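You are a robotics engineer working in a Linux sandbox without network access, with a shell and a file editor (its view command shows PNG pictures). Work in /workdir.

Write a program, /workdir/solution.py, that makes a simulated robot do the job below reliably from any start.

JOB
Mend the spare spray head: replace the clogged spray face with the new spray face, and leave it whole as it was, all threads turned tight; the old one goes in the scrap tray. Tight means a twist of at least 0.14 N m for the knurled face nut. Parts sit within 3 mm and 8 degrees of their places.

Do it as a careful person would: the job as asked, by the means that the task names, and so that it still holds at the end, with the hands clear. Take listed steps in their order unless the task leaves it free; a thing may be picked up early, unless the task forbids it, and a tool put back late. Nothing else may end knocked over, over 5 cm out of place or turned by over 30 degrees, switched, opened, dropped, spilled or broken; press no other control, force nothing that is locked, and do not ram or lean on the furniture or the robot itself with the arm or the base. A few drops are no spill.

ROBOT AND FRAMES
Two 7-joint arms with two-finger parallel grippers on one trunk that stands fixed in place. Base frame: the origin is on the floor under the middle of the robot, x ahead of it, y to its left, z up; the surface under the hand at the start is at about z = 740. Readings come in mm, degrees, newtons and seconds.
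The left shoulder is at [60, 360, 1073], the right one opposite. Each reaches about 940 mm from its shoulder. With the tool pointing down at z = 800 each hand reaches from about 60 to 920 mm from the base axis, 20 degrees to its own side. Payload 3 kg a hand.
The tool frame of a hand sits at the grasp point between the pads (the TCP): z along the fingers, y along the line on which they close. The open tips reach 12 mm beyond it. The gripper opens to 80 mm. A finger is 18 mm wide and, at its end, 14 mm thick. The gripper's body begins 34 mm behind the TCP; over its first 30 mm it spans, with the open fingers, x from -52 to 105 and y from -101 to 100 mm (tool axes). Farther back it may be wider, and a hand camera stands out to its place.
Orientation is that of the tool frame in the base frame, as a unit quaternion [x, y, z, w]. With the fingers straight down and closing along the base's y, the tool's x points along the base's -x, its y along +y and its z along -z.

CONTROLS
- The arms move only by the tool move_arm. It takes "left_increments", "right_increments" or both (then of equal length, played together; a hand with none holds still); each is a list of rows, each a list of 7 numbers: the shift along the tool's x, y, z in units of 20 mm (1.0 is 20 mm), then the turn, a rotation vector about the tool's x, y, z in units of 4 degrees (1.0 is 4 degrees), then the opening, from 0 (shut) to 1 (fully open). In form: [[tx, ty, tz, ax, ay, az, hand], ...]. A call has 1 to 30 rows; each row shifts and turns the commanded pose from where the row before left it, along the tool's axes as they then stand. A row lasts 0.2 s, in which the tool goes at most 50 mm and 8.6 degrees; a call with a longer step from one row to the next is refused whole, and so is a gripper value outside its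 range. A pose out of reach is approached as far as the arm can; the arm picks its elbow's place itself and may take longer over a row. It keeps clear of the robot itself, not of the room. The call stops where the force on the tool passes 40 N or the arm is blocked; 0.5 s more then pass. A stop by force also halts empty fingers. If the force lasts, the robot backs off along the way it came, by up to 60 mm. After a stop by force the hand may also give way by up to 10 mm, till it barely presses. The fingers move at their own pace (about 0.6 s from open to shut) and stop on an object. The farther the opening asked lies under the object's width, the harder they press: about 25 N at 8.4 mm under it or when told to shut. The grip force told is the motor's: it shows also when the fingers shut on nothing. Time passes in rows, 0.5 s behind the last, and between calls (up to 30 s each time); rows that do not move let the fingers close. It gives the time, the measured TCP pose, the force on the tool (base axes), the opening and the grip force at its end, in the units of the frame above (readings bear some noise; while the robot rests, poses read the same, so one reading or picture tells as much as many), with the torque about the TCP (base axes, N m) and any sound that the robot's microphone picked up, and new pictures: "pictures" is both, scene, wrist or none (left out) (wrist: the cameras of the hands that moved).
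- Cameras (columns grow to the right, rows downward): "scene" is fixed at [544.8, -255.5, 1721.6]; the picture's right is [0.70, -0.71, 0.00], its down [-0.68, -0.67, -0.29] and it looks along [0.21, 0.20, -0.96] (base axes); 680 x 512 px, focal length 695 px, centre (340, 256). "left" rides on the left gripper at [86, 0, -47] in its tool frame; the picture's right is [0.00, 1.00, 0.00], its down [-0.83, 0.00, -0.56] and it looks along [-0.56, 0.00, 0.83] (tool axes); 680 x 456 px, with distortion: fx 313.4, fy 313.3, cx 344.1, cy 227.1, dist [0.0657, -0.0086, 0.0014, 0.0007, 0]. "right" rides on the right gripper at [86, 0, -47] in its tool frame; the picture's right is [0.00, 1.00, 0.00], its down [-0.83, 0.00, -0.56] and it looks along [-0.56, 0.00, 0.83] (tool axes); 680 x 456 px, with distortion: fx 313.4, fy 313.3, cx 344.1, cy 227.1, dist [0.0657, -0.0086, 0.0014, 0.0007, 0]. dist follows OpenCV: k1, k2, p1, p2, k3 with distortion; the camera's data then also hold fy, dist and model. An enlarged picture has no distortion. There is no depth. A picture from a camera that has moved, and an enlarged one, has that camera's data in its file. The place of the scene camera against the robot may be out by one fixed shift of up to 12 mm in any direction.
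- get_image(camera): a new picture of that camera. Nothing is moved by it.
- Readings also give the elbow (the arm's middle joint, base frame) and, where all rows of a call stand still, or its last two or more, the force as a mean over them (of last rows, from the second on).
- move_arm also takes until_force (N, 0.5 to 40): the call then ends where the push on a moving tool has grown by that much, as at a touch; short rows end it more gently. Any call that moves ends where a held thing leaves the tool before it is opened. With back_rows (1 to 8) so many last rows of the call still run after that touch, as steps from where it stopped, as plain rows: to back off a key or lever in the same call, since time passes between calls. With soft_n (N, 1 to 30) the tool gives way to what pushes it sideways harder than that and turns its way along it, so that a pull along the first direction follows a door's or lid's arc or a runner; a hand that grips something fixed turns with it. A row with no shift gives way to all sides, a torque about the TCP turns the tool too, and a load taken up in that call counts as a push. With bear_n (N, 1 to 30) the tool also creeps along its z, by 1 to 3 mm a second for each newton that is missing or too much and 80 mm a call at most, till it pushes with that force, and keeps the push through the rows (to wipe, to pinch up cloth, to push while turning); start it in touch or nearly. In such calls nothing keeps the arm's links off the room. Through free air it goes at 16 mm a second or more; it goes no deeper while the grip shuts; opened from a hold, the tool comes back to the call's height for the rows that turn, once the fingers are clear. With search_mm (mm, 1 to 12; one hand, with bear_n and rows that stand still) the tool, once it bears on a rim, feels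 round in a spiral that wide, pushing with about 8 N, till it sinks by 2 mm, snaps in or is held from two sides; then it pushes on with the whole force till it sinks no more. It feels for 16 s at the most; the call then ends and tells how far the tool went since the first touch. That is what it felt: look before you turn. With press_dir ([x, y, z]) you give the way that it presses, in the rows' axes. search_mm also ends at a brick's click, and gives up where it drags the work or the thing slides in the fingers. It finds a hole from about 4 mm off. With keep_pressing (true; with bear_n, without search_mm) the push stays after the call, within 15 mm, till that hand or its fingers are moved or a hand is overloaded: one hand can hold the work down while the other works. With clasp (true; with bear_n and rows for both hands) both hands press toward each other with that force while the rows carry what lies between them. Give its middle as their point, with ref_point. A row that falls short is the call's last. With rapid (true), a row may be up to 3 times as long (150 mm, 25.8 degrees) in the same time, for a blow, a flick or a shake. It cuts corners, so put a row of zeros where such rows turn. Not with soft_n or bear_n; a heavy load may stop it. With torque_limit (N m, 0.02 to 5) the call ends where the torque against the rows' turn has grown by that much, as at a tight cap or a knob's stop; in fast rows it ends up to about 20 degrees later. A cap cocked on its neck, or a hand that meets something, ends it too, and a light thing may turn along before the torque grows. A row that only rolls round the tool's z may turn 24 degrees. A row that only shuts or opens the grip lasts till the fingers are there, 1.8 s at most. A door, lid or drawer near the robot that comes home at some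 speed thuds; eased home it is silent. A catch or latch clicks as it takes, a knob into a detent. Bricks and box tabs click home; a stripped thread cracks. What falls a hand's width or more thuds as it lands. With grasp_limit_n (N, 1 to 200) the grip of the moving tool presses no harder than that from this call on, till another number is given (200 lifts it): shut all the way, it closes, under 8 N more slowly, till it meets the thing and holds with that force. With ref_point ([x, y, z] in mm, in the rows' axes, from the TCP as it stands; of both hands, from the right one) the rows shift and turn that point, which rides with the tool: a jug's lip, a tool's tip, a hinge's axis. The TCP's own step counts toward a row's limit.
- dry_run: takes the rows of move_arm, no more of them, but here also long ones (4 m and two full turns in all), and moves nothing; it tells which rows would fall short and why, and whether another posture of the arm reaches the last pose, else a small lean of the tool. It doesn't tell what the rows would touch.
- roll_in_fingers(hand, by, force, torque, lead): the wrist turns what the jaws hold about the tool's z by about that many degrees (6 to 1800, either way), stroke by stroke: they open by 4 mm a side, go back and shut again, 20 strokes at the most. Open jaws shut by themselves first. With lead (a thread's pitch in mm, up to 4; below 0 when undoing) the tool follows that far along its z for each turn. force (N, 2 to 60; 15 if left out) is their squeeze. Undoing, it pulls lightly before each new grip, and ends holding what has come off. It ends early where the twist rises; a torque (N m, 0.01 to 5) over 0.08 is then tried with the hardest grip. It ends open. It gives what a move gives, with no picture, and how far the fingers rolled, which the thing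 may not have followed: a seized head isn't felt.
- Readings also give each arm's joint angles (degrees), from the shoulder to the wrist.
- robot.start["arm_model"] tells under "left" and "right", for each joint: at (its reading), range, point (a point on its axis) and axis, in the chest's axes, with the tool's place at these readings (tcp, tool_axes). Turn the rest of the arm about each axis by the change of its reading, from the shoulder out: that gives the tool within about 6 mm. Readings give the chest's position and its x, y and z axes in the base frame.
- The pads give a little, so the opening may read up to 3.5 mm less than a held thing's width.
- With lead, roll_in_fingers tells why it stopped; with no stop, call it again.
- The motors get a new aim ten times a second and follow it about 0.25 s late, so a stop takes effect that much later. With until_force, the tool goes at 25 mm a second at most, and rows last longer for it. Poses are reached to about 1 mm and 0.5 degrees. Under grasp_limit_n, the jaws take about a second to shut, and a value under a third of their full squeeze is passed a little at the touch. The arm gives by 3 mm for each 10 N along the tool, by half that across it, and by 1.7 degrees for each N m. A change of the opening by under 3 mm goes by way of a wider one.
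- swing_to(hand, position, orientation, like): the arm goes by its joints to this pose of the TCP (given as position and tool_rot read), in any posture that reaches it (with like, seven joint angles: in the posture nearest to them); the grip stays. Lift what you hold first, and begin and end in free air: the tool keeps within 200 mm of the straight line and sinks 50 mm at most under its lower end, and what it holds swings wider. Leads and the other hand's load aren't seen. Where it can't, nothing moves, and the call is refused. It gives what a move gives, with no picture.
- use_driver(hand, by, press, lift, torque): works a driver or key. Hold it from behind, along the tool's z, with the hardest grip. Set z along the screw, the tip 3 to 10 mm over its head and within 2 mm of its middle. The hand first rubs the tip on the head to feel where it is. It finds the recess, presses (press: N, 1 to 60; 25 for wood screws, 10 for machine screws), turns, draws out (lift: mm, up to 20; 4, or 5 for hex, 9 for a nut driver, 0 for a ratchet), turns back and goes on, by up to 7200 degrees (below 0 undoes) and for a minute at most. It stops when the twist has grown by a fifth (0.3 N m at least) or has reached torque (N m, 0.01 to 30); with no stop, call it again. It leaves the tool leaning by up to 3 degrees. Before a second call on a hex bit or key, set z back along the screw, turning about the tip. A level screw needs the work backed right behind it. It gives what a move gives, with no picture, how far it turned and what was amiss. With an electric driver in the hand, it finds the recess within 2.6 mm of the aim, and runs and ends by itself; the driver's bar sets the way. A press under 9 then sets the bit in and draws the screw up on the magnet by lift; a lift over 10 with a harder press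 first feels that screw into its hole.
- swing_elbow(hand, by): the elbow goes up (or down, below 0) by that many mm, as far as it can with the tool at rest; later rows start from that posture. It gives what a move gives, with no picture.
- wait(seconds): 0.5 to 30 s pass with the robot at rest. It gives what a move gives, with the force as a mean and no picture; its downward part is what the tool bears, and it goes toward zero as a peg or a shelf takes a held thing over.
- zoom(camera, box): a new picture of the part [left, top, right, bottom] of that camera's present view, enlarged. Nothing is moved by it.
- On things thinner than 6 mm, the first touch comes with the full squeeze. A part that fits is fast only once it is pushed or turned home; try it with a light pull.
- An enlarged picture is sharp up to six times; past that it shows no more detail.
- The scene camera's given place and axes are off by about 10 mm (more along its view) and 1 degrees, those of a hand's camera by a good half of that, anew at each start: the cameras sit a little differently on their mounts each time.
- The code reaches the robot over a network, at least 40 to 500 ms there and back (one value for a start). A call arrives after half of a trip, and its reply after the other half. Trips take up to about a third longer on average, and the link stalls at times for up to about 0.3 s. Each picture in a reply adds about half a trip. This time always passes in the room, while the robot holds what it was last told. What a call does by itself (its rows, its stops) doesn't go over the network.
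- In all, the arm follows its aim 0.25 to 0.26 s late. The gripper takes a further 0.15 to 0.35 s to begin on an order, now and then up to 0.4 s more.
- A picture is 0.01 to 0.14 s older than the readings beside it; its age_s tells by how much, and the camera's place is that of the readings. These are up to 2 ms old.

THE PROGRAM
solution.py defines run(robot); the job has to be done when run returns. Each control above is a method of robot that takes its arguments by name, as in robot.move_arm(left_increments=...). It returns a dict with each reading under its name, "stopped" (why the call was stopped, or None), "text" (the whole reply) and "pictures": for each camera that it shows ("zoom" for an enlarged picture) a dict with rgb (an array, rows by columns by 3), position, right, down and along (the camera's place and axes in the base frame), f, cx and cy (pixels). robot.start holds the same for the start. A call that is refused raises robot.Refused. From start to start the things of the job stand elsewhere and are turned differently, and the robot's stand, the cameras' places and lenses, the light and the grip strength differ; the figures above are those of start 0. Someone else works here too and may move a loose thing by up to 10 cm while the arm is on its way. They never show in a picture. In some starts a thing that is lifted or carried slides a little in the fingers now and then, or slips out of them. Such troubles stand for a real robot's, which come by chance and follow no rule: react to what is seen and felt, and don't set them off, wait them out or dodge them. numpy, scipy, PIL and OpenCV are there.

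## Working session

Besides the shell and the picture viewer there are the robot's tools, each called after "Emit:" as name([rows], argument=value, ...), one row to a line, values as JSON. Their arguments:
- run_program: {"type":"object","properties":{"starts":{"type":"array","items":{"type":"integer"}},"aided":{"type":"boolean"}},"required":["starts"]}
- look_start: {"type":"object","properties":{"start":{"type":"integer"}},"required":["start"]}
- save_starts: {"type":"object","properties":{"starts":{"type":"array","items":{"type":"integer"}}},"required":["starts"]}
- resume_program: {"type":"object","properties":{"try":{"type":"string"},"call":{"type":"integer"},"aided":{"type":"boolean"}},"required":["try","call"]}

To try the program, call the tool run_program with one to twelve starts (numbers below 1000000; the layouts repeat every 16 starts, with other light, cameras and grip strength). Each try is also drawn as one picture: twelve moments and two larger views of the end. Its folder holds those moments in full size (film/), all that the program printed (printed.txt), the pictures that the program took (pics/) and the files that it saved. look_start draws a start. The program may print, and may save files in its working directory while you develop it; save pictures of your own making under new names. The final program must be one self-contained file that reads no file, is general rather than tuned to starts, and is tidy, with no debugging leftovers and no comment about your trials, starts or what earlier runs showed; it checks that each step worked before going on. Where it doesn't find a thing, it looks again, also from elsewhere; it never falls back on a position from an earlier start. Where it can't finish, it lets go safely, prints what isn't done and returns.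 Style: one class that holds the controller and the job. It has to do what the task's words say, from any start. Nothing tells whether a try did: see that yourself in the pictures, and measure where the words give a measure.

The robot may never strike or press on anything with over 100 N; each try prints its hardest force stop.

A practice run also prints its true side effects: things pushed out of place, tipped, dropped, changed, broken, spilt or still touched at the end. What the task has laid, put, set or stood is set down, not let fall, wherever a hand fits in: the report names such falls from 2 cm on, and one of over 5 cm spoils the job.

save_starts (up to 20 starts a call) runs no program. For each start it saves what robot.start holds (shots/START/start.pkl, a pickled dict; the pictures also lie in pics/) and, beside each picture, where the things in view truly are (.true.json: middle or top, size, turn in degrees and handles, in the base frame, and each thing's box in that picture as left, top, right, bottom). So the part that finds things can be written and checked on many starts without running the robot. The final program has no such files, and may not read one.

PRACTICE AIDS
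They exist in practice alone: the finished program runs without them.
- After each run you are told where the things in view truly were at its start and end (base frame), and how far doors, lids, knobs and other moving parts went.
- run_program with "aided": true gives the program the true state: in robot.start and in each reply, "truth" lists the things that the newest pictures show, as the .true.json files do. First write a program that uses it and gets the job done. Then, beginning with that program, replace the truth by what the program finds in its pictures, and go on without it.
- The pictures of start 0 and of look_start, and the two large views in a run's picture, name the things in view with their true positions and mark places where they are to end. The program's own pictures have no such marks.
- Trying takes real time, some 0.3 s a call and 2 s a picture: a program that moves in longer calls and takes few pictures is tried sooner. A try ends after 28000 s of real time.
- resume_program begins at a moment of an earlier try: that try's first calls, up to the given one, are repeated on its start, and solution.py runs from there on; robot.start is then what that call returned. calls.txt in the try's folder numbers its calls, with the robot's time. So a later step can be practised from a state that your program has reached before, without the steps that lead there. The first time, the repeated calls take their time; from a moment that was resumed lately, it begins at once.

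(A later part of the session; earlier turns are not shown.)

```bash
cd /workdir && cat src/a_head.py src/b_vision.py
```

```text
"""Mend the spare spray head.

The nut and the bumper ring come off and are parked on the table, the clogged face goes in the scrap
tray, the new face goes on the stud, the ring is pushed home and the nut is turned tight.
Lengths are in mm and angles in degrees, in the base frame unless the tool frame is named.
"""
from contextlib import suppress
from itertools import product
from types import SimpleNamespace as Record

import cv2
import numpy as np
from numpy.linalg import norm
from scipy.optimize import least_squares
from scipy.spatial.transform import Rotation

UP = np.array([0.0, 0.0, 1.0])
DOWN = Rotation.from_quat([0, 1, 0, 0])
HANDS = ("left", "right")
SIDE = {"left": 1, "right": -1}
OTHER = {"left": "right", "right": "left"}

# The robot.
TABLE_Z = 740.0
SHOULDER = np.array([60.0, 360.0, 1073.0])
WRIST_REACH, WRIST_BACK, WRIST_ASIDE = 708.0, 207.0, 88.0
WRIST_MIDDLE, WRIST_SPAN = -45.0, 150.0
CAMERA_AT = np.array([86.0, 0.0, -47.0])
CAMERA_AXES = np.array([[0, 1, 0], [-0.827, 0, -0.562], [-0.562, 0, 0.827]]).T
FINGER_TIP = 12.4
GRIPPER_BODY = np.array(list(product(np.linspace(-52, 105, 9), np.linspace(-101, 101, 11), (-34, -95))))
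REST = np.array([470.0, 520.0, 1000.0])
VANTAGES = np.array([[500.0, 170.0, 1120.0], [600.0, 280.0, 1080.0], [440.0, 60.0, 1060.0]])
EASY_REACH = 785.0
TRIES = 12

# The work. Heights on the head count from the top of a seated spray face.
FACE_TOP_Z = TABLE_Z + 90
STUD_TOP, GASKET = 12.0, -12.0
PITCH, THREAD, STROKE = 1.0, 6.0, 240.0
SNUG, TIGHT, TWIST_MOST, SQUEEZE = 0.1, 0.18, 0.4, 34
HEAD_ON_PLATE = 40.0
PLATE, TRAY, PAN, LEAFLET_WIDTH = (180, 110), (140, 110), (170, 170), 420
HOLES = np.array([[r * np.cos(a), r * np.sin(a), 0]
                  for r in (13.5, 17.5) for a in np.radians(np.arange(0, 360, 30))])

# The map of the table top: its middle, its cells to a side, and their width.
MAP_MIDDLE, MAP_CELLS, MAP_STEP = np.array([700.0, 0.0]), 600, 2.0
MAP = MAP_MIDDLE + MAP_STEP * (np.moveaxis(np.indices((MAP_CELLS, MAP_CELLS)), 0, 2) - MAP_CELLS // 2)


class SprayHeadRepair:
    """The controller and the job. A step that fails for good raises RuntimeError."""

    def __init__(self, robot):
        self.robot = robot
        self.state = robot.start
        self.lens = dict(robot.start["pictures"])
        self.grey = {hand: np.median(self.lens[hand]["rgb"].reshape(-1, 3), axis=0) for hand in HANDS}
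        self.mount = {hand: np.zeros(6) for hand in HANDS}
        self.hand = self.main = "left"
        self.opening = {hand: 80.0 for hand in HANDS}
        self.loads = {hand: None for hand in HANDS}
        self.heard, self.blocked, self.doubted, self.head_lost = "", [], None, True
        self.head = self.plate = self.tray = self.pan = self.leaflet = self.rough = None
        self.nut = self.new_part("knurled face nut", "brass", 10.5, 8.5,
                                 [(-10.5, 10.8), (5, 10.9), (9.1, 11), (10.5, 9.8)])
        self.ring = self.new_part("bumper ring", "green", -10, 1.5,
                                  [(-14, 29.7), (10, 30), (12.5, 29.7), (14, 28.6)])
        self.old = self.new_part("clogged spray face", "tan", -6, 7.5, [(-6, 24), (6, 24)])
        self.new = self.new_part("new spray face", "white", -6, 7.5, [(-6, 24), (6, 24)])
        self.parts = [self.nut, self.ring, self.old, self.new]
        self.new.on_head = False

    @staticmethod
    def new_part(name, tint, seat, grip, profile):
        """A round part. seat: its middle's height on the head; grip: the TCP's height over its middle;
        profile: (height, radius) pairs from its middle; axis: where its top points; sure: whether that is known."""
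        profile = np.array(profile, float)
        return Record(name=name, tint=tint, seat=seat, grip=grip, profile=profile, is_face=tint in ("tan", "white"),
                      half=profile[-1, 0], radius=round(profile[:, 1].max()), on_head=True, at=None, axis=UP, sure=True)

    # ------------------------------------------------------------------ geometry

    @staticmethod
    def heading(angle):
        return np.array([np.cos(np.radians(angle)), np.sin(np.radians(angle)), 0.0])

    @staticmethod
    def spin(angle):
        return Rotation.from_euler("z", angle, degrees=True)

    @staticmethod
    def angle_between(a, b):
        return np.degrees(np.arctan2(norm(np.cross(a, b)), np.dot(a, b)))

    def turn_onto(self, a, b):
        """The least rotation that takes direction a to direction b."""
        axis = np.cross(a, b)
        axis = axis / norm(axis) if norm(axis) > 1e-9 else np.array([1.0, 0.0, 0.0])
        return Rotation.from_rotvec(axis * self.angle_between(a, b), degrees=True)

    def circles(self, profile, at, axis, count=48):
        """Points on the circles of a profile that is set at a place along an axis."""
        a = np.linspace(0, 2 * np.pi, count, endpoint=False)
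        local = np.concatenate([np.c_[r * np.cos(a), r * np.sin(a), np.full(count, z)] for z, r in profile])
        return at + self.turn_onto(UP, axis).apply(local)

    # ------------------------------------------------------------------ pictures

    def as_view(self, picture, hand):
        """A picture without distortion, balanced so that the table is grey, with its camera's given pose."""
        rgb = picture["rgb"]
        if "dist" in picture:
            matrix = np.array([[picture["f"], 0, picture["cx"]], [0, picture["f"], picture["cy"]], [0, 0, 1]])
            maps = cv2.initUndistortRectifyMap(matrix, np.array(picture["dist"]), None, matrix, rgb.shape[1::-1],
                                               cv2.CV_32FC1)
            rgb = cv2.remap(rgb, *maps, cv2.INTER_LINEAR, borderMode=cv2.BORDER_REPLICATE)
        axes = np.array([picture["right"], picture["down"], picture["along"]]).T
        return Record(rgb=(rgb * (140 / self.grey[hand])).astype(np.float32), hand=hand, f=picture["f"],
                      open=self.opening[hand] > 70,
                      origin=np.array(picture["position"]), axes=Rotation.from_matrix(axes).as_matrix(),
                      middle=np.array([picture["cx"], picture["cy"]]))

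    def camera(self, view):
        """The camera's place and axes, corrected for the way it sits on its mount."""
        mount = self.mount[view.hand]
        return (view.origin + view.axes @ mount[:3],
                view.axes @ Rotation.from_rotvec(mount[3:], degrees=True).as_matrix())

    def project(self, view, points):
        origin, axes = self.camera(view)
        local = (points - origin) @ axes
        return view.middle + view.f * local[..., :2] / np.maximum(local[..., 2:], 1)

    def on_level(self, view, pixels, z):
        """Where the rays through these pixels meet the level plane at height z."""
        origin, axes = self.camera(view)
        rays = np.c_[(pixels - view.middle) / view.f, np.ones(len(pixels))] @ axes.T
        return origin + rays * ((z - origin[2]) / rays[:, 2])[:, None]

    def scale(self, view, point):
        """Pixels to the mm at a point."""
        origin, axes = self.camera(view)
        return view.f / max((point - origin) @ axes[:, 2], 30)

    def top_view(self, view, image, z, middle=MAP_MIDDLE, cells=MAP_CELLS, step=MAP_STEP):
        """The image laid on the level plane at z (rows along x, columns along y), and where it is seen."""
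        line = (np.arange(cells) - cells // 2) * step
        x, y = np.meshgrid(middle[0] + line, middle[1] + line, indexing="ij")
        pixels = self.project(view, np.dstack([x, y, np.full_like(x, z)])).astype(np.float32)
        seen = np.all((pixels > 2) & (pixels < np.array(image.shape[1::-1]) - 3), axis=2)
        across, down = np.moveaxis(pixels - view.middle, 2, 0) / view.f
        seen &= (down < 0.27) | (abs(across) < 0.28) if view.open else down < 0.1
        image = cv2.GaussianBlur(image, (0, 0), 0.4 * max(1, step * self.scale(view, np.r_[middle[:2], z])))
        flat = cv2.remap(image, pixels[..., 0], pixels[..., 1], cv2.INTER_LINEAR, borderMode=cv2.BORDER_REPLICATE)
        return flat, seen

    @staticmethod
    def tint(view, name):
        """How much each pixel shows a colour; from 0.5 on it counts as that colour."""
        r, g, b = cv2.split(cv2.GaussianBlur(view.rgb, (0, 0), 0.8))
        warm = (r - b) / (r + b + 25)
        warm -= np.clip(np.median(warm[::4, ::4]), -0.05, 0.05)
        amount = {
            "green": lambda: np.minimum((g - r) / (g + r + 20) / 0.3, (g - b) / (g + b + 20) * 12 + 0.5),
            "brass": lambda: warm / 0.2 * (g > 0.6 * r) * (g < 1.15 * r),
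            "red": lambda: (r - g) / (r + g + 25) * 4 - 0.8,
            "tan": lambda: warm / 0.16 * (warm < 0.3) * (g > 0.7 * r),
            "white": lambda: np.log((r + g + b + 15) / 435) / 1.2 + 0.3,
            "dark": lambda: (125 - (r + g + b) / 3) / 70 * (r < 1.5 * g),
        }[name]()
        return np.clip(amount, 0, 1).astype(np.float32)

    @staticmethod
    def brightness(view):
        return np.log(view.rgb.mean(axis=2) + 10)

    @staticmethod
    def kernel(shape, reach, yaw=0.0, step=MAP_STEP):
        """A filter from shape(u, v), with u along the yaw and v across it."""
        line = np.arange(-int(reach / step), int(reach / step) + 1) * step
        x, y = np.meshgrid(line, line, indexing="ij")
        c, s = np.cos(np.radians(yaw)), np.sin(np.radians(yaw))
        return shape(c * x + s * y, c * y - s * x).astype(np.float32)

    @staticmethod
    def mean_under(image, kernel):
        return cv2.filter2D(image, -1, kernel / kernel.sum(), borderType=cv2.BORDER_CONSTANT)

    # ------------------------------------------------------------------ finding things roughly

    def merged(self, views, feature, z):
        """The least of a feature over the views that see each place of the map."""
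        flats = [self.top_view(view, feature(view), z) for view in views]
        least = np.min([np.where(seen, flat, 2) for flat, seen in flats], axis=0)
        return least * (least < 2)

    def before_leaflet(self):
        """The part of the map on the robot's side of the leaflet's lower edge."""
        if self.leaflet is None:
            return np.ones((MAP_CELLS, MAP_CELLS), bool)
        offset = MAP - self.leaflet.at[:2]
        behind, aside = offset @ self.heading(self.leaflet.yaw)[:2], offset @ self.heading(self.leaflet.yaw + 90)[:2]
        return (behind < -4) | (abs(aside) > LEAFLET_WIDTH / 2 + 30 + behind)

    @staticmethod
    def best_turned(image, yaws, rate):
        """Turns the map by each yaw, so that its rows run along it, and gives the best place by rate(map)."""
        best = None
        for yaw in yaws:
            turn = cv2.getRotationMatrix2D((MAP_CELLS // 2,) * 2, float(yaw), 1)
            score = rate(cv2.warpAffine(image, turn, image.shape[:2], flags=cv2.INTER_LINEAR | cv2.WARP_INVERSE_MAP))
            _, most, _, cell = cv2.minMaxLoc(score)
            if best is None or most > best.score:
                column, row = turn @ (*cell, 1)
                best = Record(score=most, yaw=yaw, at=np.r_[MAP[0, 0] + MAP_STEP * np.array([row, column]), TABLE_Z])
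        return best

    def best_rectangle(self, image, size, inner, outer, least):
        """The rectangle whose inner band has most of a feature and whose outer band has least; or None.
        A band is a range of distances from the outline, below 0 inside it."""
        def band_mean(turned, band):
            boxes = [[int((side + 2 * grow) / MAP_STEP) | 1 for side in size[::-1]] for grow in band]
            low, high = (cv2.boxFilter(turned, -1, box, normalize=False, borderType=cv2.BORDER_CONSTANT)
                         for box in boxes)
            return (high - low) / float(np.prod(boxes[1]) - np.prod(boxes[0]))

        best = self.best_turned((image * self.before_leaflet()).astype(np.float32),
                                range(0, 90 if size[0] == size[1] else 180, 3),
                                lambda turned: band_mean(turned, inner) - band_mean(turned, outer))
        return best if best.score > least else None

    def find_tray(self, views):
        red = self.merged(views, lambda view: self.tint(view, "red"), TABLE_Z + 20)
        return self.best_rectangle(red, TRAY, (-40, 0), (4, 20), 0.5)

    def find_plate(self, views):
        def dark(view):
            return np.maximum(self.tint(view, "dark"), self.tint(view, "green"))
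        return self.best_rectangle(self.merged(views, dark, TABLE_Z + 10), PLATE, (-16, 0), (0, 16), 0.3)

    def edges(self, view, z):
        """Sharp changes of brightness on the map."""
        flat, seen = self.top_view(view, self.brightness(view), z)
        slope = np.hypot(cv2.Sobel(flat, -1, 1, 0), cv2.Sobel(flat, -1, 0, 1)) / 8
        return np.minimum(slope / 0.06, 1), seen

    def find_pan(self, views):
        found = [self.best_rectangle(np.multiply(*self.edges(view, TABLE_Z + 12)), PAN, (-6, 2), (-40, -20), 0.45)
                 for view in views]
        return max(filter(None, found), key=lambda pan: pan.score, default=None)

    def unlike_table(self, views):
        """Where the map is dark or coloured in every view."""
        def unlike(view):
            rgb = cv2.GaussianBlur(view.rgb, (0, 0), 1)
            return ((np.ptp(rgb, axis=2) > 0.22 * rgb.max(axis=2)) | (rgb.mean(axis=2) < 85)).astype(np.float32)
        return self.merged(views, unlike, TABLE_Z) > 0.5

    def find_leaflet(self, views):
        """The leaflet's lower edge: the nearest long step from table to paper. Its yaw points behind it."""
        def rate(turned):
            step = cv2.blur(turned, (int(LEAFLET_WIDTH / MAP_STEP), 1), borderType=cv2.BORDER_CONSTANT)
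            return np.where(step > 0.5, step + 3 - MAP[..., 0] / 800, 0).astype(np.float32)

        unlike = cv2.dilate(self.unlike_table(views).astype(np.uint8), np.ones((11, 1), np.uint8))
        after_table, steps = np.roll(unlike, 10, axis=0) == 0, []
        for view in views:
            flat, seen = self.top_view(view, self.brightness(view), TABLE_Z)
            paper = cv2.dilate(flat, np.ones((9, 1), np.uint8))
            step = np.minimum(np.roll(flat, -2, axis=0) - np.roll(flat, 2, axis=0),
                              np.roll(paper, -5, axis=0) - np.roll(paper, 7, axis=0))
            steps.append(np.clip(step / 0.15, 0, 1) * (seen & np.roll(seen, 8, axis=0) & after_table))
        best = self.best_turned(np.max(steps, axis=0), np.arange(-36, 37, 1.5), rate)
        return best if best.score > 0 else None

    def find_rough(self, views):
        """Where the map is not known to be plain table."""
        smooth = np.any([seen & (cv2.blur(edges, (5, 5)) < 0.6)
                         for edges, seen in (self.edges(view, TABLE_Z) for view in views)], axis=0)
        rough = ~smooth | self.unlike_table(views) | ~self.before_leaflet()
        return cv2.morphologyEx(rough.astype(np.uint8), cv2.MORPH_OPEN, np.ones((5, 5), np.uint8)) > 0

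    def likely_places(self, part, views, count=4):
        """Places on the table where something has the part's colour and size, the likeliest first."""
        z = TABLE_Z + part.half * (1 + part.is_face)
        radius = np.hypot(part.radius, part.half / 2)
        distance = self.kernel(np.hypot, radius + 12)
        around = self.kernel(lambda u, v: np.arctan2(u, v), radius + 12)
        score = np.full((MAP_CELLS, MAP_CELLS), -1, np.float32)
        for view in views:
            flat, seen = self.top_view(view, self.tint(view, part.tint), z)
            contrasts = []
            for middle in np.arange(0, 2 * np.pi, np.pi / 3):
                sector = np.cos(around - middle) > 0.85
                inside = sector & (distance > 0.35 * radius) & (distance < radius - 2)
                outside = sector & (distance > radius + 2) & (distance < radius + 12)
                contrasts.append(self.mean_under(flat, inside.astype(np.float32))
                                 - self.mean_under(flat, outside.astype(np.float32)))
            score = np.maximum(score, np.sort(contrasts, axis=0)[:3].mean(axis=0) * seen)
        score[~self.before_leaflet()] = -1
        places = []
        while len(places) < count and score.max() > 0.03:
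            place = MAP[np.unravel_index(score.argmax(), score.shape)]
            places.append(np.r_[place, TABLE_Z + part.half])
            score[norm(MAP - place, axis=2) < 45] = -1
        return places

    # ------------------------------------------------------------------ measuring things finely

    def dark_dots(self, view, near, width=2.0):
        """The middles of the dark dots that would be about that wide at a place."""
        scale = self.scale(view, near) * width / 2
        grey = cv2.GaussianBlur(view.rgb.mean(axis=2), (0, 0), 0.2 * scale)
        size = int(3.6 * scale) | 1
        filled = cv2.morphologyEx(grey, cv2.MORPH_CLOSE, cv2.getStructuringElement(cv2.MORPH_ELLIPSE, (size, size)))
        depth = (filled - grey) / (filled + 10)
        deepest = cv2.dilate(depth, np.ones((size // 2 | 1,) * 2, np.uint8))
        _, _, stats, middles = cv2.connectedComponentsWithStats((depth > np.maximum(0.07, deepest / 2)).astype(np.uint8))
        area, box = stats[:, 4] / scale ** 2, stats[:, 2:4] / scale
        return middles[(area > 0.8) & (area < 6) & (box.max(axis=1) < 3.4) & (area > 0.5 * box.prod(axis=1))]

    @staticmethod
    def hole_places(pose):
        return pose[:3] + Rotation.from_rotvec(pose[3:]).apply(HOLES)

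    def read_holes(self, view, near):
        """The pose of a face's top from its holes, which stand in pairs on twelve spokes; or None."""
        dots = self.dark_dots(view, near)
        flat = self.on_level(view, dots, near[2])
        gaps = norm(flat[:, None] - flat, axis=2)
        inner, outer = np.nonzero((gaps > 2.3) & (gaps < 5.8))
        hubs = flat[inner] - 3.4 * (flat[outer] - flat[inner])
        scale, found = self.scale(view, near), []
        free = np.ones(len(hubs), bool)
        while free.sum() >= 4 and len(found) < 3:
            close = (norm(hubs[:, None] - hubs, axis=2) < 2.5) & free & free[:, None]
            pairs = close[close.sum(axis=1).argmax()]
            if pairs.sum() < 4:
                break
            free &= ~pairs
            hub = hubs[pairs].mean(axis=0)
            spokes = np.arctan2(*(flat[outer[pairs]] - hub)[:, 1::-1].T)
            phase = np.angle(np.exp(12j * spokes).sum()) / 12
            index = np.round((spokes - phase) / np.radians(30)).astype(int) % 12
            index, pixels = np.r_[index, index + 12], dots[np.r_[inner[pairs], outer[pairs]]]
            origin, size = self.camera(view)[0], np.median(norm(flat[outer[pairs]] - hub, axis=1)) / norm(HOLES[-1])
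            pose = np.r_[origin + (hub - origin) / size, 0, 0, phase]
            for blur in (0.4, 0.15):
                pose = least_squares(lambda x: (self.project(view, self.hole_places(x)[index]) - pixels).ravel() / scale,
                                     pose, loss="cauchy", f_scale=blur, x_scale="jac").x
                misses = norm(self.project(view, self.hole_places(pose))[:, None] - dots, axis=2) / scale
                index = np.nonzero(misses.min(axis=1) < 0.35)[0]
                pixels = dots[misses.argmin(axis=1)[index]]
                if len(index) < 10:
                    break
            else:
                found.append(Record(at=pose[:3], axis=Rotation.from_rotvec(pose[3:]).apply(UP), pose=pose,
                                    index=index, pixels=pixels, view=view))
                found[-1].tint = self.face_tint(found[-1])
        return min(found, key=lambda face: norm(face.at - near), default=None)

    def sample(self, view, image, points):
        pixels = self.project(view, points).astype(np.float32)[None]
        return cv2.remap(image, pixels[..., 0], pixels[..., 1], cv2.INTER_LINEAR, borderMode=cv2.BORDER_REPLICATE)[0]

    def face_tint(self, face):
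        """A new face has black holes in white; a clogged one has pale holes in tan."""
        holes = self.hole_places(face.pose)[face.index]
        between = face.at + Rotation.from_rotvec(face.axis * np.radians(15)).apply(holes - face.at)
        grey = face.view.rgb.mean(axis=2)
        contrast = np.median(self.sample(face.view, grey, holes) / (self.sample(face.view, grey, between) + 1))
        return "white" if contrast < 0.45 else "tan"

    def read_gasket(self, view, near):
        """The bare head's place from its black gasket, as the top of a seated face; or None."""
        step, cells = 0.25, 320
        flat, _ = self.top_view(view, view.rgb.mean(axis=2), near[2] + GASKET, near, cells, step)
        radius = self.kernel(np.hypot, 24, step=step)
        gasket = (radius > 17.6) & (radius < 22.4)
        beside = (radius > 15.5) & (radius < 23.8) & ~gasket
        weights = (gasket / gasket.sum() - beside / beside.sum()).astype(np.float32)
        score = cv2.filter2D(np.clip((115 - flat) / 45, 0, 1), -1, weights, borderType=cv2.BORDER_CONSTANT)
        cell = np.array(np.unravel_index(score.argmax(), score.shape))
        return near + np.r_[(cell - cells // 2) * step, 0] if score.max() > 0.45 else None

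    def outline(self, view, part, at, axis):
        """The corners of a part's outline in a view. Of a face, only the upper rim stands out."""
        profile = part.profile[-1:] * [np.sign(axis[2]), 1] if part.is_face else part.profile
        return cv2.convexHull(self.project(view, self.circles(profile, at, axis)).astype(np.float32))[:, 0]

    def plain_rim(self, view, part, near):
        """Points on the rim of a face that shows its plain side: the first sharp step on each ray from its bore."""
        scale, best, least = self.scale(view, near), None, 0.5
        bright = cv2.GaussianBlur(self.brightness(view), (0, 0), 0.25 * scale)
        radii, angles = np.arange(8, 40, 0.25), np.radians(np.arange(0, 360, 4))
        rays = np.c_[np.cos(angles), np.sin(angles)]
        for bore in self.dark_dots(view, near, 6.5):
            pixels = (bore + scale * radii[:, None] * rays[:, None]).astype(np.float32)
            line = cv2.remap(bright, pixels[..., 0], pixels[..., 1], cv2.INTER_LINEAR, borderMode=cv2.BORDER_REPLICATE)
            steps = abs(line[:, 4:] - line[:, :-4])
            peaks = (steps > 0.05) & (steps >= cv2.dilate(steps, np.ones((1, 7), np.uint8)))
            reach = np.where(peaks.any(axis=1), radii[2 + peaks.argmax(axis=1)], np.inf)
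            good = (reach > 11) & (reach < 38)
            rough = np.mean(~good | (abs(np.where(good, reach, 0) - np.roll(reach, 1)) > 1))
            red, _, blue = np.median(view.rgb[tuple(np.clip(pixels[:, 8].T[::-1].astype(int), 0, 455))], axis=0)
            if rough < least and ((red - blue) / (red + blue) > 0.07) == (part is self.old):
                best, least = bore + scale * reach[good, None] * rays[good], rough
        return best

    def border(self, view, part, near, within=None):
        """Points on the border of the patch of the part's colour that lies nearest to a place; or None."""
        if part.is_face:
            return self.plain_rim(view, part, near)
        scale = self.scale(view, near)
        mask = (self.tint(view, part.tint) > 0.5).astype(np.uint8)
        if within is not None:
            gate = cv2.fillConvexPoly(np.zeros_like(mask), np.round(self.outline(view, part, near, part.axis)).astype(np.int32), 1)
            mask &= cv2.distanceTransform(1 - gate, cv2.DIST_L2, 3) < within * scale
        mask = cv2.morphologyEx(mask, cv2.MORPH_OPEN, np.ones((int(1.5 * scale) | 1,) * 2, np.uint8))
        patches = [patch[:, 0] for patch in cv2.findContours(mask, cv2.RETR_EXTERNAL, cv2.CHAIN_APPROX_NONE)[0]
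                   if cv2.contourArea(patch) > 1.5 * part.radius * part.half * scale ** 2]
        if not patches:
            return None
        patch = min(patches, key=lambda patch: norm(patch.mean(axis=0) - self.project(view, near)))
        corners = cv2.convexHull(patch)[:, 0]
        corners = np.r_[corners, corners[:1]]
        way = np.r_[0, np.cumsum(norm(np.diff(corners, axis=0), axis=1))]
        points = np.column_stack([np.interp(np.linspace(0, way[-1], 140), way, line) for line in corners.T])
        points = points[np.all((points > 8) & (points < np.array(mask.shape[::-1]) - 9), axis=1)
                        & (norm(points[:, None] - patch, axis=2).min(axis=1) < 2.5 * scale)]
        return points if len(points) > 40 else None

    def outline_misses(self, view, border, part, at, axis):
        """How far, in mm, each point of a border lies outside the part's outline."""
        corners = self.outline(view, part, at, axis).astype(float)
        sides = np.roll(corners, -1, axis=0) - corners
        normals = sides[:, ::-1] * [1, -1] / norm(sides, axis=1)[:, None]
        return ((border @ normals.T - (corners * normals).sum(axis=1)).max(axis=1) + 0.5) / self.scale(view, at)

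    def fit_outline(self, part, borders, at, axis, freedom, frame=DOWN):
        """The pose whose outline fits the (view, border) pairs, from a guess.
        freedom: how far the guess may be off along the frame's axes, and about them."""
        def pose(x):
            return at + frame.apply(x[:3]), Rotation.from_rotvec(frame.apply(x[3:6]), degrees=True).apply(axis)

        def misses(x):
            return np.concatenate([self.outline_misses(view, border, part, *pose(x)) for view, border in borders]) - x[6]

        def residuals(x, blur):
            miss = misses(x - 100) / blur
            return np.r_[np.sign(miss) * np.sqrt(np.log1p(miss ** 2)), 3 * (x - 100) / np.r_[freedom, 0.1]]

        x = np.zeros(7)
        for blur in (2.0, 0.25):
            x = least_squares(residuals, x + 100, args=(blur,), diff_step=5e-4, max_nfev=25).x - 100
        place, direction = pose(x)
        return Record(at=place, axis=direction, fit=np.mean(abs(misses(x)) < 0.6), miss=np.mean(np.minimum(abs(misses(x)), 1)))

    def crossing(self, borders):
        """The point nearest to the rays through the middles of the (view, border) pairs."""
        across, sums = np.zeros((3, 3)), np.zeros(3)
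        for view, border in borders:
            origin = self.camera(view)[0]
            ray = self.on_level(view, border.mean(axis=0)[None], TABLE_Z)[0] - origin
            aside = np.eye(3) - np.outer(ray, ray) / (ray @ ray)
            across, sums = across + aside, sums + aside @ origin
        return np.linalg.solve(across, sums)

    def top_is_up(self, view, part):
        """Whether a ring or a nut that lies flat shows its top, which is smooth where its underside is open."""
        inner, outer = (np.log(10 + self.sample(view, view.rgb.mean(axis=2), self.circles([(part.half, radius)], part.at, UP)))
                        for radius in ((22.6, 26.5) if part is self.ring else (2, 6.5)))
        return np.median(outer - inner)
```

```bash
cd /workdir && cat src/c_motion.py src/d_look.py
```

```text
    # ------------------------------------------------------------------ reach and room

    @staticmethod
    def from_shoulder(hand, point):
        return point - SHOULDER * [1, SIDE[hand], 1]

    def bearing(self, hand, point):
        x, y, _ = self.from_shoulder(hand, point)
        return np.degrees(np.arctan2(y, x))

    def attitude(self, point, wrist, lean=0.0):
        """The tool's orientation at a point, by the last joint's angle and the lean of its tip outward."""
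        bearing = self.bearing(self.hand, point)
        return (Rotation.from_rotvec(self.heading(bearing - 90) * lean, degrees=True)
                * self.spin(bearing + SIDE[self.hand] * wrist) * DOWN)

    def lean_and_yaw(self, turn):
        lean = self.turn_onto(-UP, turn.apply(UP))
        return lean.as_rotvec(degrees=True), (lean.inv() * turn * DOWN.inv()).as_rotvec(degrees=True)[2]

    def wrist_angle(self, hand, position, turn):
        """About where the last joint stands at a pose."""
        angle = SIDE[hand] * (self.lean_and_yaw(turn)[1] - self.bearing(hand, position))
        return (angle - WRIST_MIDDLE + 180) % 360 - 180 + WRIST_MIDDLE

    def wrist_place(self, hand, position, turn):
        along = turn.apply(UP)
        outward = np.cross(np.cross(along, self.from_shoulder(hand, position - WRIST_BACK * along)), along)
        return position - WRIST_BACK * along - WRIST_ASIDE * outward / norm(outward)

    def reaches(self, hand, position, turn):
        stretch = norm(self.from_shoulder(hand, self.wrist_place(hand, position, turn)))
        span = WRIST_SPAN - 0.6 * self.angle_between(turn.apply(UP), -UP)
        return 250 < stretch < WRIST_REACH and abs(self.wrist_angle(hand, position, turn) - WRIST_MIDDLE) < span

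    def body_points(self, hand, position, turn):
        """Points on the gripper's body and on the wrist at a pose."""
        return np.r_[position + turn.apply(GRIPPER_BODY),
                     self.circles([(-55, 30), (-35, 65)], self.wrist_place(hand, position, turn), UP, 10)]

    def hand_points(self, hand, position, turn, opening):
        """Points on the whole hand and on its load at a pose."""
        finger = [(0, FINGER_TIP), (7, FINGER_TIP), (14, FINGER_TIP), (0, 0), (16, 0), (20, -12), (28, -24)]
        fingers = [(x, side * (opening / 2 + y), z) for x, side, (y, z) in product((-9, 0, 9), (-1, 1), finger)]
        points = [position + turn.apply(fingers), self.body_points(hand, position, turn)]
        if self.load:
            points.append(self.circles(self.load.part.profile[[0, -1]], position + turn.apply(self.load.offset),
                                       turn.apply(self.load.axis), 16))
        return np.concatenate(points)

    def obstacles(self, skip=None):
        """What stands on the table, as rounded boxes: rows of x, y, yaw, half length, half width, radius, top."""
        boxes = []

        def add(origin, yaw, along, across, height, radius=0):
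            middle = origin + np.mean(along) * self.heading(yaw) + np.mean(across) * self.heading(yaw + 90)
            boxes.append([*middle[:2], yaw, np.ptp(along) / 2, np.ptp(across) / 2, radius, TABLE_Z + height])

        if self.plate:
            add(self.head, self.plate.yaw, (-50, 130), (-55, 55), 12)
            add(self.head, self.plate.yaw, (0, 130), (-46, -20), 45)
            add(self.head, self.plate.yaw, (0, 125), (-18, 18), 60)
            add(self.head, self.plate.yaw, (58, 88), (-29, 29), 68)
            add(self.head, 0, (0, 0), (0, 0), 111 if self.nut.on_head else 102, 30)
        for dish, (length, width), height in ((self.tray, TRAY, 32), (self.pan, PAN, 14)):
            for side in (-1, 1) if dish else ():
                add(dish.at, dish.yaw, side * (length / 2 - np.array([0, 6])), (-width / 2, width / 2), height)
                add(dish.at, dish.yaw, (-length / 2, length / 2), side * (width / 2 - np.array([0, 6])), height)
        for height in range(0, 270, 30) if self.leaflet else ():
            add(self.leaflet.at, self.leaflet.yaw, (0.73 * height, 220), (-LEAFLET_WIDTH / 2 - 15, LEAFLET_WIDTH / 2 + 15),
                height + 30)
        for part in self.parts:
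            if part is not skip and not part.on_head and part.at is not None and not self.holds(part):
                add(part.at, 0, (0, 0), (0, 0), part.at[2] + self.depth(part, part.axis) - TABLE_Z, part.radius + 2)
        return np.array(boxes).reshape(-1, 7)

    @staticmethod
    def depth(part, axis):
        """How far a part reaches below its middle."""
        return part.half * abs(axis[2]) + part.radius * norm(axis[:2])

    @staticmethod
    def gaps(points, boxes):
        """The level distance of each point from each box."""
        offset = (points[:, 0, None] - boxes[:, 0] + 1j * (points[:, 1, None] - boxes[:, 1]))
        offset *= np.exp(-1j * np.radians(boxes[:, 2]))
        along, across = abs(offset.real) - boxes[:, 3], abs(offset.imag) - boxes[:, 4]
        outside = np.hypot(np.maximum(along, 0), np.maximum(across, 0))
        return outside + np.minimum(np.maximum(along, across), 0) - boxes[:, 5]

    def clearance(self, points, boxes):
        return np.maximum(self.gaps(points, boxes), points[:, 2, None] - boxes[:, 6]).min(initial=100)

    def within(self, thing, size, point, margin=0):
        """Whether a point lies over a rectangle, by a margin."""
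        if thing is None:
            return False
        return bool(np.all(abs(self.spin(-thing.yaw).apply(point - thing.at)[:2]) < np.array(size) / 2 - margin))

    def floor_at(self, point):
        """The height of what a thing lies on at a point."""
        if self.within(self.plate, PLATE, point):
            return TABLE_Z + 12
        return TABLE_Z + 4 * (self.within(self.tray, TRAY, point) or self.within(self.pan, PAN, point))

    # ------------------------------------------------------------------ moving

    def reading(self, name):
        return self.state[f"{self.hand}_{name}"]

    def pose(self):
        return np.array(self.reading("position")), Rotation.from_quat(self.reading("tool_rot"))

    @property
    def load(self):
        """What the working hand holds: the part, with its offset and axis in the tool frame."""
        return self.loads[self.hand]

    def holds(self, part):
        return any(load and load.part is part for load in self.loads.values())

    def play(self, rows, **options):
        """Plays rows of mm and degrees in the tool frame, and tells whether they were stopped."""
        rows = [[*map(float, row / [20, 20, 20, 4, 4, 4]), self.opening[self.hand] / 80] for row in rows]
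        for first in range(0, len(rows), 30):
            self.state = self.robot.move_arm(**{f"{self.hand}_increments": rows[first:first + 30]}, pictures="none",
                                             grasp_limit_n=SQUEEZE, **options)
            self.heard += str(self.state.get("heard", ""))
            self.check_load()
            if self.state["stopped"]:
                return True
        return False

    def check_load(self):
        """Notes where the load is, and raises LookupError if it has left the fingers."""
        if self.load:
            part, (position, turn) = self.load.part, self.pose()
            part.at, part.axis = position + turn.apply(self.load.offset), turn.apply(self.load.axis)
            if self.reading("opening") < 0.7 * 2 * part.radius:
                self.loads[self.hand], part.sure = None, False
                raise LookupError(f"the {part.name} has left the fingers")

    def follow(self, poses, step=40.0, hold=0, **options):
        """Goes through (position, turn) pairs in straight lines."""
        rows, (here, turn) = [], self.pose()
        for there, next_turn in poses:
            twist = (turn.inv() * next_turn).as_rotvec(degrees=True)
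            count = int(max(1, np.ceil(norm(there - here) / step), np.ceil(norm(twist) / 8)))
            for done in range(count):
                axes = turn * Rotation.from_rotvec(twist * done / count, degrees=True)
                rows.append(np.r_[axes.inv().apply(there - here), twist] / count)
            here, turn = there, next_turn
        return self.play(rows + [np.zeros(6)] * hold, **options)

    def rise(self, height, step=20.0, **options):
        position, turn = self.pose()
        return self.follow([(position + height * UP, turn)], step, **options)

    def back_off(self, way):
        position, turn = self.pose()
        self.follow([(position - way * turn.apply(UP), turn)], 20)

    def settle(self, position, turn, tolerance=0.8):
        """Corrects the pose until it is within the tolerance or no longer improves."""
        for _ in range(6):
            here = self.pose()[0]
            if norm(position - here) < tolerance or self.follow([(here + 0.75 * (position - here), turn)], 10):
                return

    def roll(self, angle, lead=PITCH, step=24.0, hold=0, **options):
        count = int(max(1, np.ceil(abs(angle) / step)))
        return self.play([np.array([0, 0, lead * angle / 360, 0, 0, angle]) / count] * count + [np.zeros(6)] * hold,
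                         **options)

    def set_grip(self, opening):
        if opening:
            self.loads[self.hand] = None
        self.opening[self.hand] = opening
        self.play([np.zeros(6)])

    def press(self, force, rows=8, **options):
        """Bears straight down with a force."""
        down = self.pose()[1].inv().apply(-UP)
        self.play([np.zeros(6)] * rows, bear_n=force, press_dir=down.tolist(), **options)

    def travel(self, target, turn):
        """Goes to a pose over what stands on the table, and carries a load no higher than it must."""
        hand, (start, start_turn), boxes = self.hand, self.pose(), self.obstacles()
        (first_lean, first_yaw), (lean, yaw) = self.lean_and_yaw(start_turn), self.lean_and_yaw(turn)
        swing = (SIDE[hand] * (self.wrist_angle(hand, target, turn) - self.reading("joint angles")[6])
                 + self.bearing(hand, target) - self.bearing(hand, start))
        yaw += 360 * round((first_yaw + swing - yaw) / 360)
        way = norm((target - start)[:2])
        count = int(max(1, np.ceil(way / 30), np.ceil((abs(yaw - first_yaw) + norm(lean - first_lean)) / 7.9)))
        path = [(start + share * (target - start),
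                 Rotation.from_rotvec(first_lean + share * (lean - first_lean), degrees=True)
                 * self.spin(first_yaw + share * (yaw - first_yaw)) * DOWN) for share in np.linspace(0, 1, count + 1)]
        heights = []
        for position, axes in path:
            points = self.hand_points(hand, position, axes, self.reading("opening") if self.load else 80)
            floor = np.where(self.gaps(points, boxes) < 18, boxes[:, 6] + 10, 0).max(axis=1, initial=0)
            floor = np.maximum(floor, TABLE_Z + (40 if self.load or way < 60 else 125))
            heights.append(position[2] + max(0, (floor - points[:, 2]).max()))
        if count > 1:
            heights = [max(heights[max(0, i - 1):i + 2]) for i in range(count + 1)]
            path = [(np.r_[position[:2], height], axes) for (position, axes), height in zip(path, heights)]
        path = [pose for pose in [*path, (target, turn)] if norm(pose[0] - start) > 1 or pose[1] is not path[0][1]]
        if self.follow(path, 32 if self.load else 45):
            self.rise(40)
            raise LookupError("something is in the hand's way")
        if norm(self.pose()[0] - target) > 15:
            raise LookupError("the hand does not get to its place")

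    def switch(self, hand):
        """Goes on with that hand, and takes the other out of its way."""
        if hand != self.hand:
            self.rest()
            self.hand = hand

    def rest(self):
        """Takes the empty hand out of the way, with the arm in an easy posture."""
        if self.pose()[1].apply(UP)[2] > -0.5:
            self.back_off(60)
        self.opening[self.hand], place = 80, REST * [1, SIDE[self.hand], 1]
        self.travel(place, DOWN)
        if abs(self.reading("joint angles")[2]) > 45:
            with suppress(self.robot.Refused):
                self.state = self.robot.swing_to(hand=self.hand, position=place.tolist(), orientation=DOWN.as_quat().tolist(),
                                                 like=list(self.robot.start[f"{self.hand}_joint angles"]))

    # ------------------------------------------------------------------ looking

    def look(self, point=None, size=45):
        """A view from the hand's camera: the whole, or enlarged to size mm around a point."""
        if point is None:
            return self.as_view(self.robot.get_image(camera=self.hand)["pictures"][self.hand], self.hand)
        (position, turn), lens = self.pose(), self.lens[self.hand]
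        local = (turn.inv().apply(point - position) - CAMERA_AT) @ CAMERA_AXES - self.mount[self.hand][:3]
        ray = local[:2] / local[2]
        pixel = np.array([lens["cx"], lens["cy"]]) + lens["f"] * ray * (1 + lens["dist"][0] * ray @ ray)
        whole = np.array(lens["rgb"].shape[1::-1])
        half = whole * np.clip(size * lens["f"] / local[2] / whole[1], 0.084, 0.49)
        pixel = np.clip(pixel, half, whole - half)
        box = [int(edge) for edge in (*(pixel - half), *(pixel + half))]
        return self.as_view(self.robot.zoom(camera=self.hand, box=box)["pictures"]["zoom"], self.hand)

    def hover(self, point, distance, wrist=None, aside=0.0):
        """Points the open hand at a place from a distance, leaning no more than its reach asks for."""
        if wrist is None:
            wrist = np.clip(self.wrist_angle(self.hand, *self.pose()), WRIST_MIDDLE - 120, WRIST_MIDDLE + 120)
        self.opening[self.hand], boxes = 80, self.obstacles()
        for farther, lean in product((0, 40, 80, 160), (0, 10, 20, 30, 40)):
            turn = self.attitude(point, wrist, lean)
            position = point + turn.apply([0, aside, -distance - farther])
            if (self.reaches(self.hand, position, turn)
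                    and self.clearance(self.hand_points(self.hand, position, turn, 80), boxes) > 15):
                return self.travel(position, turn)
        raise LookupError("a place is too far off to look at")

    def nearest_hand(self, point):
        return min(HANDS, key=lambda hand: norm(self.from_shoulder(hand, point)))

    def survey(self, attempt):
        """Views of the whole table, from other places at each attempt."""
        views = []
        for hand in sorted(HANDS, key=lambda hand: hand != self.hand):
            self.switch(hand)
            self.opening[hand] = 80
            self.travel(VANTAGES[attempt % len(VANTAGES)] * [1, SIDE[hand], 1], DOWN)
            views.append(self.look())
        return views

    def map_table(self, views):
        self.leaflet = self.find_leaflet(views) or self.leaflet
        self.tray = self.find_tray(views) or self.tray
        self.pan = self.find_pan(views) or self.pan
        self.rough = self.find_rough(views)

    def set_head(self, at):
        self.head, self.head_lost = at, False
        self.plate.at = np.r_[at[:2], TABLE_Z] + HEAD_ON_PLATE * self.heading(self.plate.yaw)
        for part in self.parts:
            if part.on_head:
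                part.at, part.axis = at + part.seat * UP, UP

    def read_head(self, near):
        """The head's place by the face on it, or by its gasket where it is bare; None if it is not seen."""
        view = self.look(near, 45)
        if not (self.old.on_head or self.new.on_head):
            return self.read_gasket(view, near)
        face = self.read_holes(view, near)
        return np.r_[face.at[:2], near[2]] if face and abs(face.at[2] - near[2]) < 15 else None

    def find_head(self):
        """Finds the valve's plate, and the head at one of its ends. Gives the views of the table."""
        for attempt in range(len(VANTAGES)):
            views = self.survey(attempt)
            self.leaflet = self.leaflet or self.find_leaflet(views)
            plate = self.find_plate(views)
            if plate is None:
                continue
            middle = np.r_[plate.at[:2], FACE_TOP_Z]
            self.switch(self.nearest_hand(middle))
            self.hover(middle, 100, 0)
            for end in (-1, 1):
                head = self.read_head(middle + end * HEAD_ON_PLATE * self.heading(plate.yaw))
                if head is not None:
                    plate.yaw += 180 * ((head - middle) @ self.heading(plate.yaw) > 0)
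                    self.plate = plate
                    self.set_head(head)
                    return views
        raise RuntimeError("the spray head is not found")

    def measure_head(self):
        """Measures the head again from where the hand is."""
        head = self.read_head(self.head)
        if head is None:
            self.head_lost = True
            raise LookupError("the spray head is not where it was")
        self.set_head(head)

    def calibrate(self):
        """Solves how the hand's camera sits on its mount, from the old face's holes seen from several sides."""
        hand, faces = self.hand, []
        for distance, wrist, aside in ((70, 30, 0), (140, -30, 70), (140, -100, -70), (70, -150, 0)):
            self.hover(self.head, distance, wrist, aside)
            face = self.read_holes(self.look(self.head, 42), self.head)
            if face and norm(face.at - self.head) < 30:
                faces.append(face)
        if len(faces) < 3:
            self.head_lost = True
            raise LookupError("the spray head is not where it was")

        def misses(x):
            self.mount[hand], rows = x[:6], []
            for face in faces:
                phase = x[8] + np.pi / 6 * round((face.pose[5] - x[8]) / (np.pi / 6))
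                holes = self.hole_places(np.r_[x[6:8], FACE_TOP_Z, 0, 0, phase])[face.index]
                rows.append((self.project(face.view, holes) - face.pixels) / self.scale(face.view, self.head))
            return np.r_[np.concatenate(rows).ravel(), 0.1 * x[:6] / [6, 6, 6, 0.6, 0.6, 0.6]]

        x = least_squares(misses, np.r_[np.zeros(6), self.head[:2], faces[0].pose[5]], x_scale="jac").x
        if np.std(misses(x)) > 0.3:
            self.mount[hand] = np.zeros(6)
            raise LookupError("the views of the spray head do not agree")
        self.set_head(np.r_[x[6:8], FACE_TOP_Z])

    def read_face(self, view, part, near):
        """Notes a face's pose if it shows its holes in a view; tells whether it does."""
        face = self.read_holes(view, near + part.half * UP)
        if face is None or face.tint != part.tint:
            return False
        self.note_pose(part, face.at - part.half * face.axis, face.axis)
        return True

    def note_pose(self, part, at, axis):
        """Notes how a part lies; what is nearly flat is flat."""
        flat = abs(axis[2]) > np.cos(np.arctan(2.5 / part.radius))
        part.at, part.axis = at.copy(), UP * np.sign(axis[2]) if flat else axis
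        resting = self.floor_at(at) + self.depth(part, part.axis)
        if abs(at[2] - resting) < 2:
            part.at[2] = resting

    def read_part(self, part):
        """Measures a loose part again, from where the hand is; tells whether it still lies about as noted."""
        view = self.look(part.at, part.radius + 28)
        if part.is_face and part.axis[2] > 0:
            return self.read_face(view, part, part.at)
        border = self.border(view, part, part.at)
        if border is None:
            return False
        fit = self.fit_outline(part, [(view, border)], part.at, part.axis, [10, 10, 0.05, 0.2, 0.2, 10])
        if fit.fit < 0.65 or norm(fit.at - part.at) > 8:
            return False
        part.at, part.axis = fit.at, part.axis if self.lies_flat(part) else fit.axis
        return True

    def examine(self, part, near):
        """Measures a loose part near a place, in any pose, from two sides; tells whether it is there."""
        if not self.reaches(self.hand, near + 100 * UP, self.attitude(near, 0, 20)):
            self.switch(self.nearest_hand(near))
        borders, way = [], np.sign(self.wrist_angle(self.hand, *self.pose()) - WRIST_MIDDLE)
        for wrist, size in ((60, 45), (-60, 35)):
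            self.hover(near, 115, WRIST_MIDDLE + way * wrist)
            view = self.look(near, part.radius + size)
            if part.is_face and self.read_face(view, part, near):
                return True
            border = self.border(view, part, near)
            if border is None:
                return False
            borders.append((view, border))
            near = self.on_level(view, border.mean(axis=0)[None], near[2])[0]
        axes = [-UP] if part.is_face else [UP, *map(self.heading, (0, 45, 90, 135))]
        fit = min((self.fit_outline(part, borders, self.crossing(borders), axis, [10, 10, 10, 60, 60, 60])
                   for axis in axes), key=lambda fit: fit.miss)
        if fit.fit < 0.6 or not TABLE_Z < fit.at[2] < FACE_TOP_Z + 50:
            return False
        self.note_pose(part, fit.at, fit.axis)
        if not part.is_face and self.lies_flat(part):
            print("TOP", [self.top_is_up(view, part) for view, _ in borders])
            part.axis = UP if self.top_is_up(borders[1][0], part) < 0.2 else -UP
        return True

    def likely_spots(self, part):
        """Places where a loose part may be: where it was last, round about, on the head, and all over the table."""
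        if part.at is not None:
            last = np.r_[part.at[:2], TABLE_Z + part.half]
            yield last
            yield from self.likely_places(part, [self.look()], 2)
            if norm((last - self.head)[:2]) < 100:
                yield self.head
        for attempt in range(len(VANTAGES)):
            views = self.survey(attempt)
            self.map_table(views)
            yield from self.likely_places(part, views)

    def locate(self, part):
        if not any(self.examine(part, place) for place in self.likely_spots(part)):
            raise RuntimeError(f"the {part.name} is not found")
        part.sure = True

    def measure_load(self):
        """Looks whether the load has slid in the fingers, and notes how it lies now."""
        load, (position, turn) = self.load, self.pose()
        part, found = load.part, None
        view = self.look(part.at, part.radius + 16)
        if part.is_face:
            face = self.read_holes(view, part.at + part.half * part.axis)
            found = face and Record(at=face.at - part.half * face.axis, axis=face.axis, fit=1)
        elif (border := self.border(view, part, part.at, within=10)) is not None:
            found = self.fit_outline(part, [(view, border)], part.at, part.axis, [3, 0.3, 3, 0.5, 8, 0.5], turn)
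            if found.fit > 0.5 and norm(found.at - part.at) < 2 and self.angle_between(found.axis, part.axis) < 7:
                return
        if found and found.fit > 0.5:
            load.offset, load.axis = turn.inv().apply(found.at - position), turn.inv().apply(found.axis)
            self.check_load()
        elif self.doubted is not part:
            self.doubted = part
            raise LookupError(f"the {part.name} lies askew in the fingers")
        self.doubted = None
```

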